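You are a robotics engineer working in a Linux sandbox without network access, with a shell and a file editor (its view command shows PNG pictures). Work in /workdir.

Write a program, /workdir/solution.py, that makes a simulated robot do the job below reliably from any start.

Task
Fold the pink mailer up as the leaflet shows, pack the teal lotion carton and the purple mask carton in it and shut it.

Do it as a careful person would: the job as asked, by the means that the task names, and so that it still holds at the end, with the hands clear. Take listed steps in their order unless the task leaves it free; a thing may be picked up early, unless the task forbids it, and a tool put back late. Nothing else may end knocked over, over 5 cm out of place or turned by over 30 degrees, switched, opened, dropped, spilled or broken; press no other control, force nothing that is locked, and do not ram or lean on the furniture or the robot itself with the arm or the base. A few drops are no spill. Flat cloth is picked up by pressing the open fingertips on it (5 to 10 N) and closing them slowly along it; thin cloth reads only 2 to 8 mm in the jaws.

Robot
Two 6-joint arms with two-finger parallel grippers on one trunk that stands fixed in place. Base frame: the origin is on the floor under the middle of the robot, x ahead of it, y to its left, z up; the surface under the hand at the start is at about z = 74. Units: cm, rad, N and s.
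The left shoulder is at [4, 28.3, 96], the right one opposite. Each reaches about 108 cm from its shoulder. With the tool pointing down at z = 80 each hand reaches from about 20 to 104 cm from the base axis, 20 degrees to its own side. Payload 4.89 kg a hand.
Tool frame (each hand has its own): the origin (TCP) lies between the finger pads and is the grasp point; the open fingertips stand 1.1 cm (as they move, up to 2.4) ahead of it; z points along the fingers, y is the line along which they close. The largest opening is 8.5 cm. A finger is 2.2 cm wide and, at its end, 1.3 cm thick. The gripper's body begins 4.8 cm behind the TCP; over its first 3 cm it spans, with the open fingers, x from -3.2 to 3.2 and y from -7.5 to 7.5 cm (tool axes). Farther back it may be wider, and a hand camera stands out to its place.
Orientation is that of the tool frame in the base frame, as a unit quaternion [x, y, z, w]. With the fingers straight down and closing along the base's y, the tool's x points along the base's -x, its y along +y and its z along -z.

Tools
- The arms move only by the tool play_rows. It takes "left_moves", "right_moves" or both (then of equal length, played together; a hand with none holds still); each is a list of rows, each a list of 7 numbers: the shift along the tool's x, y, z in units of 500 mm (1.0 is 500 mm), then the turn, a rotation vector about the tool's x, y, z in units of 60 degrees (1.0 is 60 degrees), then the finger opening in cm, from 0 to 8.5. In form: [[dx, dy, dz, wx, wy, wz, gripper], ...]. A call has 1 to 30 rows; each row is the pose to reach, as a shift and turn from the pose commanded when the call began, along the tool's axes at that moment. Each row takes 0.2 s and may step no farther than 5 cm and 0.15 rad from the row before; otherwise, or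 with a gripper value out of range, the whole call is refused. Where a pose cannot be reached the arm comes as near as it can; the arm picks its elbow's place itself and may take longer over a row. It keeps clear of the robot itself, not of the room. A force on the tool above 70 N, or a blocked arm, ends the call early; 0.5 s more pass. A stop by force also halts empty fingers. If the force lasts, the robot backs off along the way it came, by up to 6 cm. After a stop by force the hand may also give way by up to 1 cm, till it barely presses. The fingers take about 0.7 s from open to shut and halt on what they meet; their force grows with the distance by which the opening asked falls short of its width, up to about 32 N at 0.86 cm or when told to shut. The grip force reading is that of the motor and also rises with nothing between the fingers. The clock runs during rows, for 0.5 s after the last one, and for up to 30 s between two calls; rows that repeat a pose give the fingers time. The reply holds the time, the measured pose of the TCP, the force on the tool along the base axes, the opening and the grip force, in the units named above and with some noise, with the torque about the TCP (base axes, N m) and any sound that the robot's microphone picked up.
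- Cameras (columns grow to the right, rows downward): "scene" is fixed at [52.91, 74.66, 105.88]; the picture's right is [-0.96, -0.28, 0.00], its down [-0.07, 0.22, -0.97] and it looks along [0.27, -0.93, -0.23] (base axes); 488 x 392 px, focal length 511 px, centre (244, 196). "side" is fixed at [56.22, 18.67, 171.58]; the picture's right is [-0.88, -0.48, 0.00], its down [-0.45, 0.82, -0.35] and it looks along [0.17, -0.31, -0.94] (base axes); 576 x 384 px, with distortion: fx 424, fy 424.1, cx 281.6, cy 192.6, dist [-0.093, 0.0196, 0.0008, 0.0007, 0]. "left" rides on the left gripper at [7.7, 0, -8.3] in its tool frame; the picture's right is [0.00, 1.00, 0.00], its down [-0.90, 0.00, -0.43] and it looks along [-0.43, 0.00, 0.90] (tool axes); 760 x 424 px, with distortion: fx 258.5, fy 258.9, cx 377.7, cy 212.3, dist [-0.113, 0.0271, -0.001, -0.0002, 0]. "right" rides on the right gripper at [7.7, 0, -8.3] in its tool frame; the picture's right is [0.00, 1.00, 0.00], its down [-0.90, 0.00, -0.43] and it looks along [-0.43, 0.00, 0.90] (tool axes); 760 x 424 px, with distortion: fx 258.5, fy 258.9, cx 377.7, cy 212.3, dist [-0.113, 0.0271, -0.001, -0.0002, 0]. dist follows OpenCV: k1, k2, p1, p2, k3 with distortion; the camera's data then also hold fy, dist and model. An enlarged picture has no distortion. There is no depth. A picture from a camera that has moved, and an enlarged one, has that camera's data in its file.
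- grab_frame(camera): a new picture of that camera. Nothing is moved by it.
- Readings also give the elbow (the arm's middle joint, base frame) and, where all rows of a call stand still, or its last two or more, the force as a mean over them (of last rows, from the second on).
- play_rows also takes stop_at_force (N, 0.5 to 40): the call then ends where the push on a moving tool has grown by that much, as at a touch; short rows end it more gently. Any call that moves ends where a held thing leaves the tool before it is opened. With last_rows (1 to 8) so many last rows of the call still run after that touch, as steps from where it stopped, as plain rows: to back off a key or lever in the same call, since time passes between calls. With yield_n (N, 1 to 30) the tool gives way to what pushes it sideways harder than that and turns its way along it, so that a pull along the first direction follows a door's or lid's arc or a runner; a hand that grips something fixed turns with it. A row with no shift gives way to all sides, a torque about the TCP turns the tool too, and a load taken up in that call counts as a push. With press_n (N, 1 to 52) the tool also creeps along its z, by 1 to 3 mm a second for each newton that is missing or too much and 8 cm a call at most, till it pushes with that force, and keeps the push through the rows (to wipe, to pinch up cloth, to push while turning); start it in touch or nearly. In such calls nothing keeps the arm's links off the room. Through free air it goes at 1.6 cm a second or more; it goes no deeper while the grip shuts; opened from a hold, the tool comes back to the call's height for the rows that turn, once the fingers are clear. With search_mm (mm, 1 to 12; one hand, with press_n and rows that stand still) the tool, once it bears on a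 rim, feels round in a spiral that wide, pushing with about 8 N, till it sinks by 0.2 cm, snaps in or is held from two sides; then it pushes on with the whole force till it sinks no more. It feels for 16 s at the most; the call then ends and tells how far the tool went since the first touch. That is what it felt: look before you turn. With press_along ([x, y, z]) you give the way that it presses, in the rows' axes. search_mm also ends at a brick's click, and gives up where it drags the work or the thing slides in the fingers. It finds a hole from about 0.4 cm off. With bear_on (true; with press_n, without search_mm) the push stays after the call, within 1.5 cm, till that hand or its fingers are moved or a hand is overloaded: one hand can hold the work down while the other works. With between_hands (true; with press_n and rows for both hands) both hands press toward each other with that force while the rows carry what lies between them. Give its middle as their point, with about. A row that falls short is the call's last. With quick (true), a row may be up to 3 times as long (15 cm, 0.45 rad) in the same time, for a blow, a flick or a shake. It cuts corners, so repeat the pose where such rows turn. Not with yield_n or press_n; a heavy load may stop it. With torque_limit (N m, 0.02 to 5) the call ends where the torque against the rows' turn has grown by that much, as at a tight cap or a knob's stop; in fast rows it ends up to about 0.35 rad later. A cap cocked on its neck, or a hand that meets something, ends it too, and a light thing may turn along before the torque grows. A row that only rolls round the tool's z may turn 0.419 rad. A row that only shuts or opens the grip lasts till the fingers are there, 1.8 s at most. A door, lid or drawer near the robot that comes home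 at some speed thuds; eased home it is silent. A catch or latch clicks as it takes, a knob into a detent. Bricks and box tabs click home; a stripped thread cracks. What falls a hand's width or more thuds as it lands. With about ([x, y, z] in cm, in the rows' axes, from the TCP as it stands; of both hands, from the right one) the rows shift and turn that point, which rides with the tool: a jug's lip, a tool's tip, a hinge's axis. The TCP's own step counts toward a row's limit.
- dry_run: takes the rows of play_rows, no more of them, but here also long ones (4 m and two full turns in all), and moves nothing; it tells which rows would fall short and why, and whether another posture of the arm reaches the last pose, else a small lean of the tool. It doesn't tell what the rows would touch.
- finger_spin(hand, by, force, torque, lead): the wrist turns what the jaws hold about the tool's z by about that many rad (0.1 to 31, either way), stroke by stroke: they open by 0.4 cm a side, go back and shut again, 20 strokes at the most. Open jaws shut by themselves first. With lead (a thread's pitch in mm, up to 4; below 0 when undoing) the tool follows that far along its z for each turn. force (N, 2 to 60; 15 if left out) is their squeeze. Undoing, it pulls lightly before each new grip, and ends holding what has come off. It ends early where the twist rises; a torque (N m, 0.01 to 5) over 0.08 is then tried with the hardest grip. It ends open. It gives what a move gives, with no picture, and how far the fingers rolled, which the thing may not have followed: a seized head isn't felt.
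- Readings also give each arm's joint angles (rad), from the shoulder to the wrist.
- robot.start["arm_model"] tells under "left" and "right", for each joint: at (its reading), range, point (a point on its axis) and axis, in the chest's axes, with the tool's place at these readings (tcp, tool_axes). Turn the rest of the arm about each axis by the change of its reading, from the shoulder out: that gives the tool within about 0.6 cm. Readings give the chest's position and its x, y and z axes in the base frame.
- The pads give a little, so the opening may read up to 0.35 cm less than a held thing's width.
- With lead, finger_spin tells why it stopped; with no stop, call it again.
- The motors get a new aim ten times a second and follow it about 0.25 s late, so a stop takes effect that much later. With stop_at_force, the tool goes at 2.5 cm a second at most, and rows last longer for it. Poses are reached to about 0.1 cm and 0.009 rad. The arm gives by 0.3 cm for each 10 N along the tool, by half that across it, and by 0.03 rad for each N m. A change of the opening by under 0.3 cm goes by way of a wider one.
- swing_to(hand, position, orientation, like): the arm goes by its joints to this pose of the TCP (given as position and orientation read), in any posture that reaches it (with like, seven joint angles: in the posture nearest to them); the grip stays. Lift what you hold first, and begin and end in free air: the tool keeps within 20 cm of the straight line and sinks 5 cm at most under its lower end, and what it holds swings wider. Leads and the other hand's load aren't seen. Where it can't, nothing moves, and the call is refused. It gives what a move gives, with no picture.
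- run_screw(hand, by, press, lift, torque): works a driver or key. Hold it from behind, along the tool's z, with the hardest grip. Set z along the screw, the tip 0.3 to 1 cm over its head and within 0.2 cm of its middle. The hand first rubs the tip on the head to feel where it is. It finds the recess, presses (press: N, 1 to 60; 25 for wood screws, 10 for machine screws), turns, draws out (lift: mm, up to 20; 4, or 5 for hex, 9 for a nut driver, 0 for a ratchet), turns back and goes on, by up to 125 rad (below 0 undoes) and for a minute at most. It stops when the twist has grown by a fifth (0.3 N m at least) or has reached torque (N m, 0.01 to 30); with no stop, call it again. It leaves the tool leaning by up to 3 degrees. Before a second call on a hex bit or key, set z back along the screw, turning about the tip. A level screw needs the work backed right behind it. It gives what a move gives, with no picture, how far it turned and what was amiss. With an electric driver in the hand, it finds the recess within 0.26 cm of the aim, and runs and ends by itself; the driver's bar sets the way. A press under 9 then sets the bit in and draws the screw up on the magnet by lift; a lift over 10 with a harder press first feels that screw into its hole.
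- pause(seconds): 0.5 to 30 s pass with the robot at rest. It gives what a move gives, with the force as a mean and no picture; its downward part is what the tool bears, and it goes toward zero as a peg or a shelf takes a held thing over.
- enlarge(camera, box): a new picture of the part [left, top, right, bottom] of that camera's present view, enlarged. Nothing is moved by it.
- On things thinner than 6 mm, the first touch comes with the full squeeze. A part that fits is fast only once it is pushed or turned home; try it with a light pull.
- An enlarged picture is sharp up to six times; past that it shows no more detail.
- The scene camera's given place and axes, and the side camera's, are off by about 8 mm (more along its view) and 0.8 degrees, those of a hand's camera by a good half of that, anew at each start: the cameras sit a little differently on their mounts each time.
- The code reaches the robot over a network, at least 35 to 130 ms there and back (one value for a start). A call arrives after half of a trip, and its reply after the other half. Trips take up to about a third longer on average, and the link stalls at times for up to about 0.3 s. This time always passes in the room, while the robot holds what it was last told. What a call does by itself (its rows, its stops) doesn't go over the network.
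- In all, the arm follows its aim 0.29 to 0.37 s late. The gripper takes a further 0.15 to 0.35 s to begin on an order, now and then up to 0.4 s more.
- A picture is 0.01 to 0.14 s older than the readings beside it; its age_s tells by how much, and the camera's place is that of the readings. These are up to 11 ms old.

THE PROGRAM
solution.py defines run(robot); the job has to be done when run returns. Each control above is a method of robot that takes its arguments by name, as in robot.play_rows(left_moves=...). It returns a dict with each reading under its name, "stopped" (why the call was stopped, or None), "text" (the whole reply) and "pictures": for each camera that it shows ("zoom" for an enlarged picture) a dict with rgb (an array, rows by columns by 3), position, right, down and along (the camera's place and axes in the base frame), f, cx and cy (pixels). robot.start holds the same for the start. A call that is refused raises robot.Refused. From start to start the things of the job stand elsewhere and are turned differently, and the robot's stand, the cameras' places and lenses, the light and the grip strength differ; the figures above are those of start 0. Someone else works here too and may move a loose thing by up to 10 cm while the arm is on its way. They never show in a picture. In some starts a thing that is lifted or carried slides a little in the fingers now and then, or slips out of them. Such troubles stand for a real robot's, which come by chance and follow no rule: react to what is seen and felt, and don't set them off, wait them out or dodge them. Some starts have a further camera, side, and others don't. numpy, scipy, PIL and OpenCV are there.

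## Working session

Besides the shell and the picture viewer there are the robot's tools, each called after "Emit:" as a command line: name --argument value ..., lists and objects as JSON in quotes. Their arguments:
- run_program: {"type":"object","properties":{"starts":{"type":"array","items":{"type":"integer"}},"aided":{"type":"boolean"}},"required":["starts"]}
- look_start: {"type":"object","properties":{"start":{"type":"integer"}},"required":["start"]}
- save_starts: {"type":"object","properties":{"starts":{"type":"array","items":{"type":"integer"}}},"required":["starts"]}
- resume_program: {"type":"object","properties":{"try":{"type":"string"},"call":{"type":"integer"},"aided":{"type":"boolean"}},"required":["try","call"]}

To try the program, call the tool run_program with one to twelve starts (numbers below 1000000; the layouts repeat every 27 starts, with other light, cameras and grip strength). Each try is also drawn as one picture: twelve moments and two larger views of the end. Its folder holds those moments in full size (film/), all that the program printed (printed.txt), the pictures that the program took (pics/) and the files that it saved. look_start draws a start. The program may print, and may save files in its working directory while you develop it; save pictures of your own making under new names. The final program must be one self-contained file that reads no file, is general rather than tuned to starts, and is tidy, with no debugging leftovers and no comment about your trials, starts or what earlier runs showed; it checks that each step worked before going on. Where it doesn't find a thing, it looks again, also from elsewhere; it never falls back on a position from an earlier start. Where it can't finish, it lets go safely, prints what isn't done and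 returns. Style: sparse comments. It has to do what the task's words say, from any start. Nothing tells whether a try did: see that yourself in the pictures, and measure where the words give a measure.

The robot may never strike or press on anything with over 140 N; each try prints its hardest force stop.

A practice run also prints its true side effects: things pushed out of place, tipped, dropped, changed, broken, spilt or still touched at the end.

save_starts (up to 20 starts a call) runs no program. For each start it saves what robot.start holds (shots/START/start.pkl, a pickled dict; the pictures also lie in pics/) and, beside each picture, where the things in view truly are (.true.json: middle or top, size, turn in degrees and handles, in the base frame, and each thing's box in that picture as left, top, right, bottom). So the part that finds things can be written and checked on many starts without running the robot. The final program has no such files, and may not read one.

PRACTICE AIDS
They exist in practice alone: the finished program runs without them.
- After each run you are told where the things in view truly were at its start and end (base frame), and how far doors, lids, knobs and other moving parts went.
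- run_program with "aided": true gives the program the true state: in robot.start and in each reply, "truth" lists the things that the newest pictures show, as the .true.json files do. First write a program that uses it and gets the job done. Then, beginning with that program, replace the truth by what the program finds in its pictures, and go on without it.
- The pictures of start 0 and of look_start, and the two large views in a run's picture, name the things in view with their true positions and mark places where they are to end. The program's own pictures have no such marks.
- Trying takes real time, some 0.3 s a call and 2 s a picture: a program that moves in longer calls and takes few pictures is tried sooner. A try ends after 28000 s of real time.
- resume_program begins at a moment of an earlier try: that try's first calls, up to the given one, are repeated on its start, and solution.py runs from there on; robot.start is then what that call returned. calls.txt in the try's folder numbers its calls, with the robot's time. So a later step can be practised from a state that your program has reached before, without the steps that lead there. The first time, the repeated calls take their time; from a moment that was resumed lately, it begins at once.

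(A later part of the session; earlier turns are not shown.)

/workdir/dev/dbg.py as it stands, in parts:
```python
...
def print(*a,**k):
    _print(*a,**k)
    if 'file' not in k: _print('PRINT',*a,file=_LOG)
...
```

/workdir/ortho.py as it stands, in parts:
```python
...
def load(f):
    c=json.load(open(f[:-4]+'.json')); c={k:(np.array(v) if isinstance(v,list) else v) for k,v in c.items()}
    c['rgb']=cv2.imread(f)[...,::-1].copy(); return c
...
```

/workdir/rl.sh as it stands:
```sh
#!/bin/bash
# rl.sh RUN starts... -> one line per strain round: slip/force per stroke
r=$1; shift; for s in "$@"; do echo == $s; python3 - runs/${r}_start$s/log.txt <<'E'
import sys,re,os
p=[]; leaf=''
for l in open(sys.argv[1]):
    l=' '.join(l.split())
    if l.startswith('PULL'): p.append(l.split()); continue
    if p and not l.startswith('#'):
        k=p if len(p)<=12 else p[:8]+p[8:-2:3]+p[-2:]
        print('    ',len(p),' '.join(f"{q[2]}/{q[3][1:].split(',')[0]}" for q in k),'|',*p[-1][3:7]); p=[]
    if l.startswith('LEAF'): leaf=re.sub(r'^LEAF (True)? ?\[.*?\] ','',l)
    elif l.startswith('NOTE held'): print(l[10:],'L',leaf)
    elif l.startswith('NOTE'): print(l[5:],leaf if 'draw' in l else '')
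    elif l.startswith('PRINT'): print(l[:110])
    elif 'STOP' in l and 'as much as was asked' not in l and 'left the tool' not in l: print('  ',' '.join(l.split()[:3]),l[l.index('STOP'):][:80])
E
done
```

```bash
cd /workdir; ls shots | tr '\n' ' '; python3 - <<'E'
import json,glob
for s in (4,13,18):
    f=sorted(glob.glob(f'shots/{s}/pics/*scene*.true.json'))
    if f:
        d=json.load(open(f[0]))
        print(s, json.dumps(d)[:1500])
E
```

```text
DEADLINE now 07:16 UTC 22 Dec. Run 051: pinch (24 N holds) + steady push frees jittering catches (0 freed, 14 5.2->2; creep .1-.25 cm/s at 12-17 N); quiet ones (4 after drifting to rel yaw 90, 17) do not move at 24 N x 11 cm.
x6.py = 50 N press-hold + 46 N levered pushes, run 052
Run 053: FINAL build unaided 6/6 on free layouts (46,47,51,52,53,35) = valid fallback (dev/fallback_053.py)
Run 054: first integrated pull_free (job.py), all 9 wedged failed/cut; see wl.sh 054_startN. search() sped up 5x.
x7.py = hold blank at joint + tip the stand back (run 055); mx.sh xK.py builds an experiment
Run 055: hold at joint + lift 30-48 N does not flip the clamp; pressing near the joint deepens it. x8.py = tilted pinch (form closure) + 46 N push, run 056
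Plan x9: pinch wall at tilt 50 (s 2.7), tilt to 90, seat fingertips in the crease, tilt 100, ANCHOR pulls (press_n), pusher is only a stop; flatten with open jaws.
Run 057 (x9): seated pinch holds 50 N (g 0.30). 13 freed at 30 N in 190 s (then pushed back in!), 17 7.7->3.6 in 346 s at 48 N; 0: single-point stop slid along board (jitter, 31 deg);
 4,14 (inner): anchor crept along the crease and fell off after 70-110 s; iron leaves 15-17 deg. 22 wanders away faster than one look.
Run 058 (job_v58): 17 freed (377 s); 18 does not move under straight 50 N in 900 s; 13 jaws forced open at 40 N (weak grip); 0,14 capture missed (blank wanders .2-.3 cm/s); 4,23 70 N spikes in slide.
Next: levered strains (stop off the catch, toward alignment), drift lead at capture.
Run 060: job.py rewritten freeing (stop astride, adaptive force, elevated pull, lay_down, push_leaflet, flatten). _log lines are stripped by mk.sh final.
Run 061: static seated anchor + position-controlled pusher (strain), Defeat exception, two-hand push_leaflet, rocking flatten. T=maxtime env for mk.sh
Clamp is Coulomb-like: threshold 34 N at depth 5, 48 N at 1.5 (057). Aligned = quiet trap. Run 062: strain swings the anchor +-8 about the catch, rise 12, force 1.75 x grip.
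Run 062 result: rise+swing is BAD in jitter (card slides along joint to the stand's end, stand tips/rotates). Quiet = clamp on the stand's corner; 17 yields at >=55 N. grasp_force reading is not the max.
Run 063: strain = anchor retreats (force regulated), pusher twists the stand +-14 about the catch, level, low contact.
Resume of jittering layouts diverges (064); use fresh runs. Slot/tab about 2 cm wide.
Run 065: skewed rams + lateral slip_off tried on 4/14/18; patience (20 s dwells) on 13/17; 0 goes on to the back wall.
0 1 10 11 12 13 14 15 16 17 18 19 2 20 21 22 23 24 25 26 3 4 5 6 7 8 9 4 {"time_s": 0.0, "things": [{"name": "pink mailer", "centre": [73.4, -2.7, 74.2], "size": [17.6, 10.3, 0.3], "yaw": -25.0, "tilt": 1, "foot_top_z": [74.0, 74.5], "box": [168, 217, 275, 257]}, {"name": "teal lotion carton", "centre": [73.1, 35.2, 74.9], "size": [9.0, 5.0, 1.8], "yaw": -97.0, "tilt": 0, "foot_top_z": [74.0, 75.8], "box": [164, 140, 189, 163]}, {"name": "pink mailer inside", "top": [73.6, -2.4, 74.4], "size": [13.2, 7.6], "yaw": -25.0}, {"name": "purple mask carton", "centre": [79.9, -31.2, 74.9], "size": [11.0, 3.4, 1.9], "yaw": 82.0, "tilt": 0, "foot_top_z": [74.0, 75.9], "box": [305, 299, 357, 369]}, {"name": "pink mailer left lid wing", "centre": [71.4, 16.2, 74.3], "handles": [[69.9, 18.0, 74.3]], "moves": "turns", "axis": [0.43, 0.9, -0.01], "pivot": [73.4, 15.1, 74.3], "now": -0.0, "shut_open": [90.0, 0.0], "box": [173, 181, 202, 202]}, {"name": "pink mailer left back ear", "centre": [67.2, 9.2, 74.3], "handles": [[65.5, 9.5, 74.3]], "moves": "turns", "axis": [0.43, 0.9, 0.0], "pivot": [69.3, 8.4, 74.3], "now": -0.0, "shut_open": [90.0, 0.0], "box": [159, 202, 189, 217]}, {"name": "pink mailer left inner wall", "centre": [56.7, 5.2, 74.3], "handles": [[54.6, 6.2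, 74.3]], "moves": "turns", "axis": [0.43, 0.9, 0.02], "pivot": [59.3, 4.0, 74.2], "now": 0.0, "shut_open": [90.0, 0.0], "box": [98, 214, 145, 246]}, {"name": "pink mailer left wall top", "centre": [59.6, 3.8, 74.2], "moves": "turns", "axis": [0.43, 0.9, 0.02], "pivot": [60.0, 3.7, 74.2], "now": 0.1
13 {"time_s": 0.0, "things": [{"name": "pink mailer", "centre": [77.7, 0.1, 74.2], "size": [17.6, 10.3, 0.3], "yaw": -127.0, "tilt": 0, "foot_top_z": [74.0, 74.4], "box": [168, 200, 268, 255]}, {"name": "teal lotion carton", "centre": [69.3, 29.1, 74.9], "size": [9.0, 5.0, 1.8], "yaw": -63.0, "tilt": 0, "foot_top_z": [74.0, 75.8], "box": [210, 304, 260, 362]}, {"name": "pink mailer inside", "top": [78.0, -0.1, 74.4], "size": [13.2, 7.6], "yaw": -127.0}, {"name": "purple mask carton", "centre": [77.3, -27.7, 74.9], "size": [11.0, 3.4, 1.9], "yaw": -30.0, "tilt": 0, "foot_top_z": [74.0, 75.9], "box": [222, 152, 262, 174]}, {"name": "pink mailer left front ear", "centre": [77.7, 13.6, 74.2], "handles": [[79.1, 14.7, 74.2]], "moves": "turns", "axis": [0.8, -0.6, 0.0], "pivot": [76.2, 11.9, 74.2], "now": -0.0, "shut_open": [90.0, 0.0], "box": [184, 254, 223, 276]}, {"name": "clamp bar", "centre": [73.0, 54.8, 75.4], "size": [23.0, 1.4, 0.9], "yaw": 0.0, "tilt": 0, "foot_top_z": [75.0, 75.9]}, {"name": "teal colour bowl", "centre": [65.3, -43.0, 76.6], "size": [13.6, 10.5, 5.3], "yaw": 20.0, "tilt": 0, "foot_top_z": [74.0, 79.3], "box": [270, 119, 321, 149]}, {"name": "tint tray", "centre": [67.5, -69.0, 76.6], "size": [33.0, 20.0, 5.2], "yaw": -90.0, "tilt": 0, "foot_top_z": [74.0, 79.2], "box": [257, 91, 326, 131]}, {"name": "pink mailer front wall", "centre": [71.1, 5.1, 74.2], "moves": "turns", "axis": [0.6, 0.8, 0.0], "pivot": [73.6, 3.3, 74.2], "now": 0.1, "shut_open": [90.0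, 0.
18 {"time_s": 0.0, "things": [{"name": "pink mailer", "centre": [79.7, -14.8, 74.3], "size": [17.6, 10.3, 0.3], "yaw": -17.0, "tilt": 1, "foot_top_z": [74.0, 74.5], "box": [253, 237, 370, 279]}, {"name": "teal lotion carton", "centre": [72.8, 18.6, 74.9], "size": [9.0, 5.0, 1.8], "yaw": -29.0, "tilt": 0, "foot_top_z": [74.0, 75.8], "box": [183, 168, 229, 187]}, {"name": "pink mailer inside", "top": [79.8, -14.4, 74.4], "size": [13.2, 7.6], "yaw": -17.0}, {"name": "purple mask carton", "centre": [70.1, -33.6, 74.9], "size": [11.0, 3.4, 1.9], "yaw": -5.0, "tilt": 0, "foot_top_z": [74.0, 75.9], "box": [266, 323, 355, 369]}, {"name": "pink mailer left lid wing", "centre": [75.0, 3.6, 74.5], "handles": [[73.2, 5.2, 74.5]], "moves": "turns", "axis": [0.29, 0.96, 0.01], "pivot": [77.0, 2.8, 74.5], "now": -0.0, "shut_open": [90.0, 0.0], "box": [225, 198, 255, 223]}, {"name": "pink mailer left inner wall", "centre": [61.9, -9.4, 74.3], "handles": [[59.8, -8.8, 74.3]], "moves": "turns", "axis": [0.29, 0.96, 0.02], "pivot": [64.8, -10.3, 74.3], "now": -0.0, "shut_open": [90.0, 0.0], "box": [176, 244, 215, 281]}, {"name": "pink mailer left back ear", "centre": [71.8, -4.0, 74.4], "handles": [[70.0, -3.9, 74.4]], "moves": "turns", "axis": [0.29, 0.96, 0.01], "pivot": [74.0, -4.4, 74.4], "now": -0.0, "shut_open": [90.0, 0.0], "box": [226, 223, 254, 242]}, {"name": "pink mailer left wall top", "centre": [65.1, -10.4, 74.3], "moves": "turns", "axis": [0.29, 0.96, 0.02], "pivot": [65.4, -10.5, 7
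```

```bash
cd /workdir && sed -n 1,150p dev/see.py
```

```text
def mirrored(half):
    return half + [(-x, y) for x, y in half[::-1]]


def mailer_panels():
    """Name: (parent, point on the crease, way out from it, outline in the flat blank)."""
    panels = {
        'base': (None, None, None, mirrored([(8.82, -5.15), (8.82, 5.15)])),
        'front': ('base', (0, -5.15), (0, -1), mirrored([(8.6, -5.15), (8.6, -11.27), (1.2, -11.27), (.4, -10.4)])),
        'back': ('base', (0, 5.15), (0, 1), mirrored([(8.6, 5.15), (8.6, 11.3)])),
        'lid': ('back', (0, 11.24), (0, 1), mirrored([(7.8, 11.24), (7.8, 21.25)])),
        'flap': ('lid', (0, 21.2), (0, 1), mirrored([(7.35, 21.2), (7.3, 24.9), (7., 25.7), (6.4, 26.25), (5.5, 26.5)]))}
    ear = [(8.49, 5.5), (12.9, 5.5), (13.3, 5.9), (13.3, 9.5), (10.8, 10.9), (8.49, 11.1)]
    wing = [(7.7, 11.45), (9.1, 11.75), (10.4, 12.6), (11.7, 13.95), (12.95, 15.7), (12.95, 18.65), (7.7, 20.55)]
    for side, name in HAND.items():
        for part, parent, outline in (
                ('front ear', 'front', [(x, -y) for x, y in ear]), ('back ear', 'back', ear), ('wing', 'lid', wing),
                ('outer', 'base', [(8.82, -5.27), (15, -5.27), (15, 5.27), (8.82, 5.27)]),
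                ('top', name + ' outer', [(14.92, -4.92), (15.6, -4.92), (15.6, 4.92), (14.92, 4.92)]),
                ('inner', name + ' top', [(15.6, -4.92), (21.47, -4.62), (21.47, 4.62), (15.6, 4.92)])):
            panels[f'{name} {part}'] = parent, (side * outline[0][0], 0), (side, 0), [(side * x, y) for x, y in outline]
    return panels


PANELS = mailer_panels()


class Shape:
    """Flat faces whose place follows from a state: x, y, z, yaw, pitch, roll and crease angles."""

    def __init__(self, colour, thickness=0.):
        self.colour, self.thickness = colour, thickness
        faces = self.faces({})
        self.first = np.cumsum([0] + [len(f) for f in faces[:-1]])
        marks = [(k, first + i, first + (i + 1) % len(face), t)
                 for k, (face, first) in enumerate(zip(faces, self.first)) for i in range(len(face))
                 for t in np.linspace(0, 1, int(np.linalg.norm(face[(i + 1) % len(face)] - face[i]) / .45) + 1, endpoint=False)]
        self.face, self.start, self.end, self.part = (np.array(column) for column in zip(*marks))

    def corners(self, state):
        R = rz(state['yaw']) @ rotv(np.radians([state.get('roll', 0), state.get('pitch', 0), 0]))
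        return np.vstack(self.faces(state)) @ R.T + vec(state['x'], state['y'], state['z'])

    def rim(self, state):
        corners = self.corners(state)
        return corners[self.start] + self.part[:, None] * (corners[self.end] - corners[self.start])

    def skin(self, state, view):
        """Shift from each rim point to the surface that the camera sees, and the rim's direction."""
        corners = self.corners(state)
        a, b, c = (corners[self.first + i] for i in range(3))
        normals = np.cross(b - a, c - a)
        normals *= (np.sign(((view.position - a) * normals).sum(1)) / np.linalg.norm(normals, axis=1))[:, None]
        return normals[self.face] * self.thickness / 2, corners[self.end] - corners[self.start]

    def silhouette(self, pixels, size, scale=1):
        mask = np.zeros([n * scale for n in size], np.uint8)
        fixed = np.round(((np.clip(pixels, -999, 1999) + .5) * scale - .5) * 8).astype(np.int32)
        for k in range(len(self.first)):
            cv2.fillPoly(mask, [fixed[self.face == k]], 1, shift=3)
        return mask


class Mailer(Shape):
    def frames(self, state):
        frames = {}
        for name, (parent, point, way, _) in PANELS.items():
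            R, t = frames[parent] if parent else (np.eye(3), UP * CARD / 2)
            if state.get(name):
                fold, pivot = rotv(vec(way[1], -way[0], 0) * np.radians(state[name])), vec(*point, 0)
                R, t = R @ fold, R @ (pivot - fold @ pivot) + t
            frames[name] = R, t
        return frames

    def faces(self, state):
        return [np.array(PANELS[name][3]) @ R[:, :2].T + t for name, (R, t) in self.frames(state).items()]

    def point(self, state, panel, x, y):
        """Where a point of the flat blank has gone."""
        R, t = self.frames(state)[panel]
        return place_of(state).at(*(R @ vec(x, y, 0) + t))


class Carton(Shape):
    def __init__(self, name, colour, lean, *size):
        self.name, self.lean, self.size, self.width = name, lean, vec(*size), size[1]
        super().__init__(colour)

    def faces(self, state):
        ring = np.array([(1, 1, 0), (-1, 1, 0), (-1, -1, 0), (1, -1, 0)]) * self.size / 2
        low, high = ring, ring + UP * self.size[2]
        return [high] + [np.array([low[i - 1], low[i], high[i], high[i - 1]]) for i in range(4)]


class Leaflet(Shape):
    """The three largest drawings on the sloping board; its origin is the middle of the lower edge."""
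    width, depth, slope = 42, 18, 61
    drawings = ([(4.3, 1), (15.7, 1), (15.7, 7.8), (4.3, 7.8)],
                [(-15.3, 6.4), (-12.3, 8.5), (-5.2, 5.8), (-5.2, 3.2), (-8.1, 1.1), (-15.3, 3.8)],
                [(.2, 14.6), (2.8, 16.7), (9.2, 14.5), (9.2, 12.2), (6.6, 10.2), (.2, 12.6)])

    def faces(self, state):
        return [np.array(outline) @ [[1, 0, 0], [0, cos(self.slope), sin(self.slope)]] + .4 * UP for outline in self.drawings]


MAILER, LEAFLET = Mailer('pink', CARD), Leaflet('pink')
TEAL = Carton('teal lotion carton', 'teal', 10, 9, 5, 1.8)
PURPLE = Carton('purple mask carton', 'purple', 0, 11, 3.4, 1.9)


def place_of(state):
    return Place([state['x'], state['y'], state['z']], state['yaw'])


def state_of(place):
    return dict(zip('xyz', map(float, place.origin)), yaw=place.yaw)


def ramp(x, low, high):
    return np.clip((x - low) / (high - low), 0, 1).astype(np.float32)


def filled(mask):
    return cv2.morphologyEx(mask, cv2.MORPH_CLOSE, np.ones((5, 5)))


def sample(image, pixels, outside=0.):
    flat = pixels.reshape(-1, pixels.shape[-2], 2).astype(np.float32)
    return np.vstack([cv2.remap(image, rows, None, cv2.INTER_LINEAR, borderValue=outside)
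                      for rows in np.array_split(flat, len(flat) // 30000 + 1)]).reshape(pixels.shape[:-1])


class Camera:
    def __init__(self):
        self.mount, self.white = np.zeros(6), None


class View:
    def __init__(self, picture, camera):
        self.camera, self.position = camera, vec(*picture['position'])
        self.axes = np.array([picture['right'], picture['down'], picture['along']], float).T
        self.lens = picture['f'], picture.get('fy', picture['f']), picture['cx'], picture['cy'], *picture.get('dist', [0] * 5)
        rgb = cv2.GaussianBlur(picture['rgb'].astype(np.float32), (0, 0), .6)
        if camera.white is None:
            tint = np.log((rgb + 8) / (rgb[..., 1:2] + 8))
            grey = (np.abs(tint).max(2) < .22) & (rgb[..., 1] > np.median(rgb[..., 1]))
            camera.white = np.median(rgb[grey], axis=0)
        r, g, b = cv2.split(rgb / camera.white)
```

```bash
cd /workdir && grep -vE "^ *PULL" runs/063_start4/log.txt | grep -B4 "NOTE held" | cut -c1-220 | tail -32; echo; ./rl.sh 063 4 14 | cut -c1-260
```

```text
  LEAF True [0.79] [81.54 -14.61] -125.8  [-1.1  2.3]
  NOTE held left t 103 [50.  0.] [-2.2 -0. ] skew -22 [ 3.5 35. ] str 56
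--
#88 t139 watch:1017 r[ 70.9 -20.8  92.6] lF[ 2. -0.  6.]g0.32 rF[-1. -0.  0.]g8.46 | [66.8, -5.4, 74.2] -15 t0 rt=2 lt=4 li=96   
  SEE True n1 q[0.98] 0.1s [66.85 -5.36] -14.8 li=100 
   TRUE [66.8, -5.4, 74.2] -15 t0 rt=2 lt=4 ri=4 li=96
  LEAF True [0.79] [86.94 -14.80] -104.4  [-6.  -0.3]
  NOTE held left t 139 [52. -1.] [ 0.2 -0.2] skew 0 [-2.  37.4] str 54
--
#119 t182 watch:1017 r[ 76.1 -15.4  93.1] lF[-0.  0.  0.]g0.28 rF[-1. -0.  0.]g8.48 | [69.3, -5.3, 74.2] -15 t0 lo=2 rt=2 lt=8 li=89   
  SEE True n1 q[0.99] 0.1s [69.29 -5.17] -15.2 li=100 
   TRUE [69.3, -5.3, 74.2] -15 t0 lo=2 rt=2 lt=8 ri=4 li=89
  LEAF True [0.68] [89.34 -14.83] -104.5  [-6.7 -0.3]
  NOTE held left t 182 [55.  1.] [-1.9 -0.1] skew 1 [-2.7 37.4] str 54
--
#144 t214 watch:1017 r[ 78.9 -18.5  93.1] lF[-0. -1.  3.]g0.32 rF[-0. -1.  0.]g8.47 | [69.5, -5.5, 74.2] -16 t0 lt=9 li=91   
  SEE True n1 q[0.97] 0.1s [69.48 -5.37] -16.4 li=100 
   TRUE [69.5, -5.5, 74.2] -16 t0 rt=1 lt=9 ri=4 li=91
  LEAF True [0.71] [89.27 -15.31] -105.9  [-6.  -0.2]
  NOTE held left t 214 [55.  1.] [-2.   0.3] skew 0 [-2.  37.3] str 50
--
#169 t248 watch:1017 r[ 75.3 -16.   93. ] lF[0. 1. 0.]g0.28 rF[-1. -0.  0.]g8.47 | [69.1, -5.1, 74.2] -15 t0 lo=4 rt=2 lt=8 li=89   
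  SEE True n1 q[0.98] 0.1s [69.09 -4.99] -15.1 li=100 
   TRUE [69.1, -5.1, 74.2] -15 t0 lo=4 rt=2 lt=8 ri=3 li=89
  LEAF True [0.69] [89.17 -14.61] -104.4  [-6.7 -0.3]
  NOTE held left t 248 [55.  1.] [-2.   0.4] skew 1 [-2.7 37.4] str 50
--
#197 t285 watch:1017 r[ 76.2 -15.   93.2] lF[0. 0. 0.]g0.30 rF[-1.  0.  0.]g8.48 | [69.2, -5.0, 74.2] -15 t0 lo=3 rt=2 lt=8 li=89   
  SEE True n1 q[0.99] 0.1s [69.13 -4.93] -15.3 li=100 
   TRUE [69.2, -5.0, 74.1] -15 t0 lo=3 rt=2 lt=8 ri=4 li=89
  LEAF True [0.68] [89.16 -14.61] -104.6  [-6.5 -0.3]
  NOTE held left t 285 [55.  1.] [-2.1  0.3] skew 1 [-2.4 37.4] str 50

== 4
draw left inner 5.3 [92.64 -15.94] -88.8 [-7.4 3.2]
   #14 t28 slide:1186 STOP stopped in row 15 (right hand): the force on the tool passed its limit at 7
draw left inner 2.2 [89.35 -15.78] -85.4 [-7.2 4.6]
   #23 t44 slide:1186 STOP stopped in row 11 (right hand): the force on the tool passed its limit at 7
draw left inner -0.1 [87.24 -15.62] -84.5 [-7.4 4.9]
left t 72 [56. -1.] [-1.6 0.1] skew 20 [-1.8 32.5] str 56 L [87.98 -16.15] -83.5 [-7.4 5.3]
     13 -9:0.6/16 -9:1.2/24 -9:1.5/36 -9:1.9/38 -19:2.3/38 -28:3.1/36 -34:3.7/39 -25:4.1/42 -15:4.9/41 -25:5.8/50 -34:6.2/50 | P50,-50,4,18 g0.54 M-0.2 A-1
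left t 103 [50. 0.] [-2.2 -0. ] skew -22 [ 3.5 35. ] str 56 L [81.54 -14.61] -125.8 [-1.1 2.3]
regrip 
     9 7:0.6/16 7:1.1/26 7:1.5/37 7:1.8/39 16:2.2/37 26:2.9/38 32:3.9/32 22:4.4/41 13:4.3/55 | P55,-54,-2,11 g0.81 M1.8 A-1
left t 139 [52. -1.] [ 0.2 -0.2] skew 0 [-2. 37.4] str 54 L [86.94 -14.80] -104.4 [-6. -0.3]
regrip 
     15 0:0.2/23 0:0.3/38 -10:0.4/43 -14:0.4/48 -5:0.6/46 5:0.6/53 14:0.4/57 4:0.7/49 -5:0.7/54 5:0.7/55 4:0.8/49 -0:1.1/51 | P51,-50,-1,6 g0.56 M1.3 A-1
left t 182 [55. 1.] [-1.9 -0.1] skew 1 [-2.7 37.4] str 54 L [89.34 -14.83] -104.5 [-6.7 -0.3]
     11 0:0.2/22 0:0.4/36 0:0.4/44 10:0.2/47 15:0.0/53 5:0.4/42 -4:0.8/48 -13:1.0/51 -4:1.0/55 6:0.7/58 15:0.3/59 | P59,-63,4,10 g1.69 M-2.1 A-1
left t 214 [55. 1.] [-2. 0.3] skew 0 [-2. 37.3] str 50 L [89.27 -15.31] -105.9 [-6. -0.2]
     16 0:0.2/22 0:0.4/37 0:0.5/43 -10:0.5/44 -14:0.4/49 -5:0.6/47 5:0.5/51 14:0.3/52 4:0.5/48 -5:0.4/47 4:0.5/48 -0:0.4/51 | P51,-51,-5,2 g0.61 M1.7 A-1
left t 248 [55. 1.] [-2. 0.4] skew 1 [-2.7 37.4] str 50 L [89.17 -14.61] -104.4 [-6.7 -0.3]
     16 0:0.2/23 0:0.4/37 0:0.4/43 10:0.4/45 14:0.3/50 5:0.6/45 -5:0.5/51 -14:0.4/53 -4:0.5/47 5:0.6/47 -4:0.7/48 0:0.7/49 | P49,-49,1,7 g0.48 M-1.5 A-1
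left t 285 [55. 1.] [-2.1 0.3] skew 1 [-2.4 37.4] str 50 L [89.16 -14.61] -104.6 [-6.5 -0.3]
== 14
draw right inner 2.9 [99.31 12.43] -98.5 [0.3 3.7]
draw right inner 0.9 [95.39 12.08] -99.5 [0.2 4.5]
draw right inner -1.6 [92.15 11.70] -98.9 [0. 5.]
left t 73 [66. 23.] [-1.9 -0.3] skew 16 [-1.8 32.4] str 56 L [95.22 9.32] -98.9 [0.3 5.3]
     12 -5:0.6/15 -5:1.1/25 -5:1.6/35 -5:2.0/38 -15:2.6/34 -24:3.6/34 -30:4.4/35 -21:4.8/43 -11:5.5/42 -2:5.5/54 -12:5.9/47 -21:6.5/45 | P45,-46,4,18 g0.40 M-1.3 A-1
left t 110 [54. 26.] [-3.9 -0.2] skew -17 [ 3.6 35.4] str 54 L [86.91 8.89] -130.2 [5.7 1.9]
regrip 
     8 1:0.6/16 1:1.1/25 1:1.7/34 1:2.1/38 11:2.3/40 20:2.9/40 26:4.2/29 17:4.1/47 | P47,-48,-2,14 g0.32 M1.7 A-1
left t 147 [56. 23.] [ 1.1 -0.1] skew 23 [-3.7 35. ] str 54 L [89.81 10.94] -91.5 [-1.8 2.3]
regrip 
     9 -8:0.6/16 -8:1.3/22 -8:1.9/31 -8:2.2/38 -17:2.7/37 -27:3.5/36 -33:4.2/39 -23:4.7/40 -14:4.5/57 | P57,-56,-1,20 g0.34 M-2.2 A-2
left t 190 [47. 26.] [ 0.9 -0.2] skew 1 [-4.4 37.3] str 54 L [81.62 10.96] -114.9 [-4.2 -0.2]
regrip 
     8 0:0.5/17 0:1.0/27 0:1.3/40 10:1.0/48 16:0.7/54 6:1.1/44 -3:1.5/47 -12:1.6/53 | P53,-51,6,17 g0.39 M1.1 A-3
left t 231 [50. 30.] [-2.6 -0.2] skew 1 [-4.6 37.5] str 54 L [82.75 10.94] -116.5 [-4. -0.4]
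     8 0:0.4/19 0:0.7/32 0:1.0/40 10:0.9/45 16:0.5/56 7:0.9/42 -3:1.3/47 -12:1.5/52 | P52,-51,4,16 g0.44 M1.0 A-3
left t 264 [50. 31.] [-2.8 -0.1] skew 1 [-4.6 37.6] str 54 L [82.89 11.65] -116.3 [-4. -0.5]
```

```bash
cd /workdir && ls runs/063_start4 runs/063_start4/pics | head -80; cat dev/dbg.py
```

```text
runs/063_start4:
calls.txt
film
film.png
job0.pkl
job1.pkl
log.txt
pics
printed.txt
solution.py

runs/063_start4/pics:
000_left.json
000_left.png
000_right.json
000_right.png
000_scene.json
000_scene.png
000_side.json
000_side.png
002_left.json
002_left.png
003_right.json
003_right.png
006_left.json
006_left.png
007_right.json
007_right.png
010_left.json
010_left.png
011_right.json
011_right.png
021_left.json
021_left.png
022_right.json
022_right.png
032_left.json
032_left.png
033_right.json
033_right.png
036_left.json
036_left.png
037_right.json
037_right.png
050_right.json
050_right.png
072_scene.json
072_scene.png
073_left.json
073_left.png
078_right.json
078_right.png
103_scene.json
103_scene.png
104_left.json
104_left.png
108_right.json
108_right.png
139_scene.json
139_scene.png
140_left.json
140_left.png
144_right.json
144_right.png
166_scene.json
166_scene.png
167_left.json
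167_left.png
171_right.json
171_right.png
193_scene.json
193_scene.png
194_left.json
194_left.png
198_right.json
198_right.png
223_scene.json
223_scene.png
224_left.json
224_left.png


# ---- debug layer
import sys as _sys, pickle as _pickle, time as _time
np.set_printoptions(precision=2, suppress=True, linewidth=170)
_LOG=open('log.txt','w',buffering=1); _T={}; _CALLS=[0]; _NOW=[0]
_SH={'front wall':'F','back wall':'B','lid':'L','tuck flap':'T','right front ear':'rfe','left front ear':'lfe','right back ear':'rbe','left back ear':'lbe','right outer wall':'ro','left outer wall':'lo','right wall top':'rt','left wall top':'lt','right inner wall':'ri','left inner wall':'li','left lid wing':'lw','right lid wing':'rw'}
_ME={'front':'F','back':'B','lid':'L','flap':'T','right front ear':'rfe','left front ear':'lfe','right back ear':'rbe','left back ear':'lbe','right outer':'ro','left outer':'lo','right top':'rt','left top':'lt','right inner':'ri','left inner':'li','left wing':'lw','right wing':'rw'}
def _log(*a): print(*a,file=_LOG)
def _truth(r):
    t=r.get('truth') or []
    if isinstance(t,dict): t=t.get('things',t)
    return {x['name'].replace('pink mailer ',''):x for x in t}
def _tstr(T):
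    m=T.get('pink mailer')
    return (f"{m['centre']} {m['yaw']:.0f} t{m['tilt']:.0f} " if m else '')+' '.join(f"{s}={T[k]['now']:.0f}" for k,s in _SH.items() if k in T and abs(T[k]['now'])>.9)
def _cstr(T): return ' '.join(f"{k[:4]}{v['centre']}{v['yaw']:.0f}t{v['tilt']:.0f}" for k,v in T.items() if 'carton' in k)
def _where():
    f=_sys._getframe(2)
    while f and not isinstance(f.f_locals.get('self'),Job): f=f.f_back
    return f'{f.f_code.co_name}:{f.f_lineno}' if f else '?'
class _Spy:
    def __init__(s,r): s._r=r; s.start=r.start; s.Refused=r.Refused
    def __getattr__(s,n):
        def call(**k):
            if _CALLS[0]>MAXCALLS or _NOW[0]>MAXTIME: raise SystemExit('call limit')
            _CALLS[0]+=1; r=getattr(s._r,n)(**k); T=_truth(r); _NOW[0]=r.get('time',_NOW[0])
            if n=='grab_frame': _T.update(T)
            elif n=='dry_run': _log(f'#{_CALLS[0]} dry',_where(),*k,r['text'][:110].replace('\n',' '))
            elif n!='enlarge':
                w=_where(); f=' '.join(f"{h[0]}F{np.round(r.get(h+'_mean force',r[h+'_ft_force']),0)}g{r[h+'_opening']:.2f}" for h in HANDS)
                z=' '.join(f"{h[0]}{np.round(r[h+'_position'],1)}" for h in HANDS if h+'_moves' in k)
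                _log(f"#{_CALLS[0]} t{r['time']:.0f} {w} {z} {f} | {_tstr(T)}",_cstr(T) if w[:3] in('pic','par','put') else '',r.get('heard') or '',('STOP '+r['stopped'][:90]) if r['stopped'] else '',*[x[:60] for x in r if 'reach' in x])
            return r
        return call
_fit=fit; _Q=[]
def fit(shape,views,guess,spread,*a,**k):
    st,q=_fit(shape,views,guess,spread,*a,**k); _Q.append(round(float(q),2)); return st,q
def _mstr(m): return f"[{m['x']:.2f} {m['y']:.2f}] {wrap(m['yaw']):.1f} "+' '.join(f"{s}={m[k]:.0f}" for k,s in _ME.items() if abs(m.get(k,0))>.9)
def _wrap(name,after):
    old=getattr(Job,name)
    def new(self,*a,**k):
        _Q.clear(); t=_time.time(); r=old(self,*a,**k); after(self,r,a,_time.time()-t); return r
    setattr(Job,name,new)
def _m(self,r,a,dt):
    _log(f'  SEE {r} n{len(a[0])} q{_Q} {dt:.1f}s',_mstr(self.mailer),'\n   TRUE',_tstr(_T))
def _c(self,r,a,dt):
    c=self.cartons[a[0]]; t=_T.get(a[0].name,{})
    _log(f"  SEE {a[0].colour} {r} q{_Q} [{c['x']:.2f} {c['y']:.2f}] {c['yaw']:.1f} TRUE",t.get('centre'),t.get('yaw'))
_wrap('see_leaflet',lambda s,r,a,dt:_log('  LEAF',r,_Q,s.leaflet and _mstr(s.leaflet),s.catch() and np.round(s.catch(),1))); _wrap('see_mailer',_m); _wrap('see_carton',_c)
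_wrap('survey',lambda s,r,a,dt:_log('  SURVEY',_Q,_mstr(s.mailer),'edge',round(s.edge,2),'centre',s.spot.origin[1],*[c.mount for c in s.cameras.values()]))
def _snap(job,h):
    job.robot.grab_frame(camera='scene'); v=job.look(h); st,q=_fit(MAILER,v,job.mailer,looseness(job.mailer))
    return f'  SNAP #{_CALLS[0]} q{q:.2f} {_mstr(st)} TRUE {_tstr(_T)}'
_print=print; _NP=[0]
def print(*a,**k):
    _print(*a,**k)
    if 'file' not in k: _print('PRINT',*a,file=_LOG)
def _save(job,k):
    d={n:v for n,v in job.__dict__.items() if n in('top','mailer','edge','clutter','leaflet','home')}
    d['cams']={h:(c.mount,c.white) for h,c in job.cameras.items()}; d['cartons']={c.colour:v for c,v in job.cartons.items()}
    d['spot']=job.spot and (job.spot.origin,job.reversed.origin); _pickle.dump(d,open(f'job{k}.pkl','wb'))
_run=run
def run(robot):
    steps=Job.steps
    def some(job):
        if RESUME:
            d=_pickle.loads(RESUME); cams=d.pop('cams'); job.__dict__.update(d)
            for h,(m,w) in cams.items(): job.cameras[h].mount,job.cameras[h].white=m,w
            job.cartons={c:d['cartons'][c.colour] for c in (TEAL,PURPLE) if c.colour in d['cartons']}
            job.spot,job.reversed=Place(d['spot'][0],-90),Place(d['spot'][1],90); job.locate()
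        for k,(what,step) in enumerate(steps(job)):
            if FIRST<=k<=LAST:
                _save(job,k); _log(f'=== step {k} {what} after call {_CALLS[0]}'); yield what,step
        _save(job,LAST+1)
    Job.steps=some
    _run(_Spy(robot))
```

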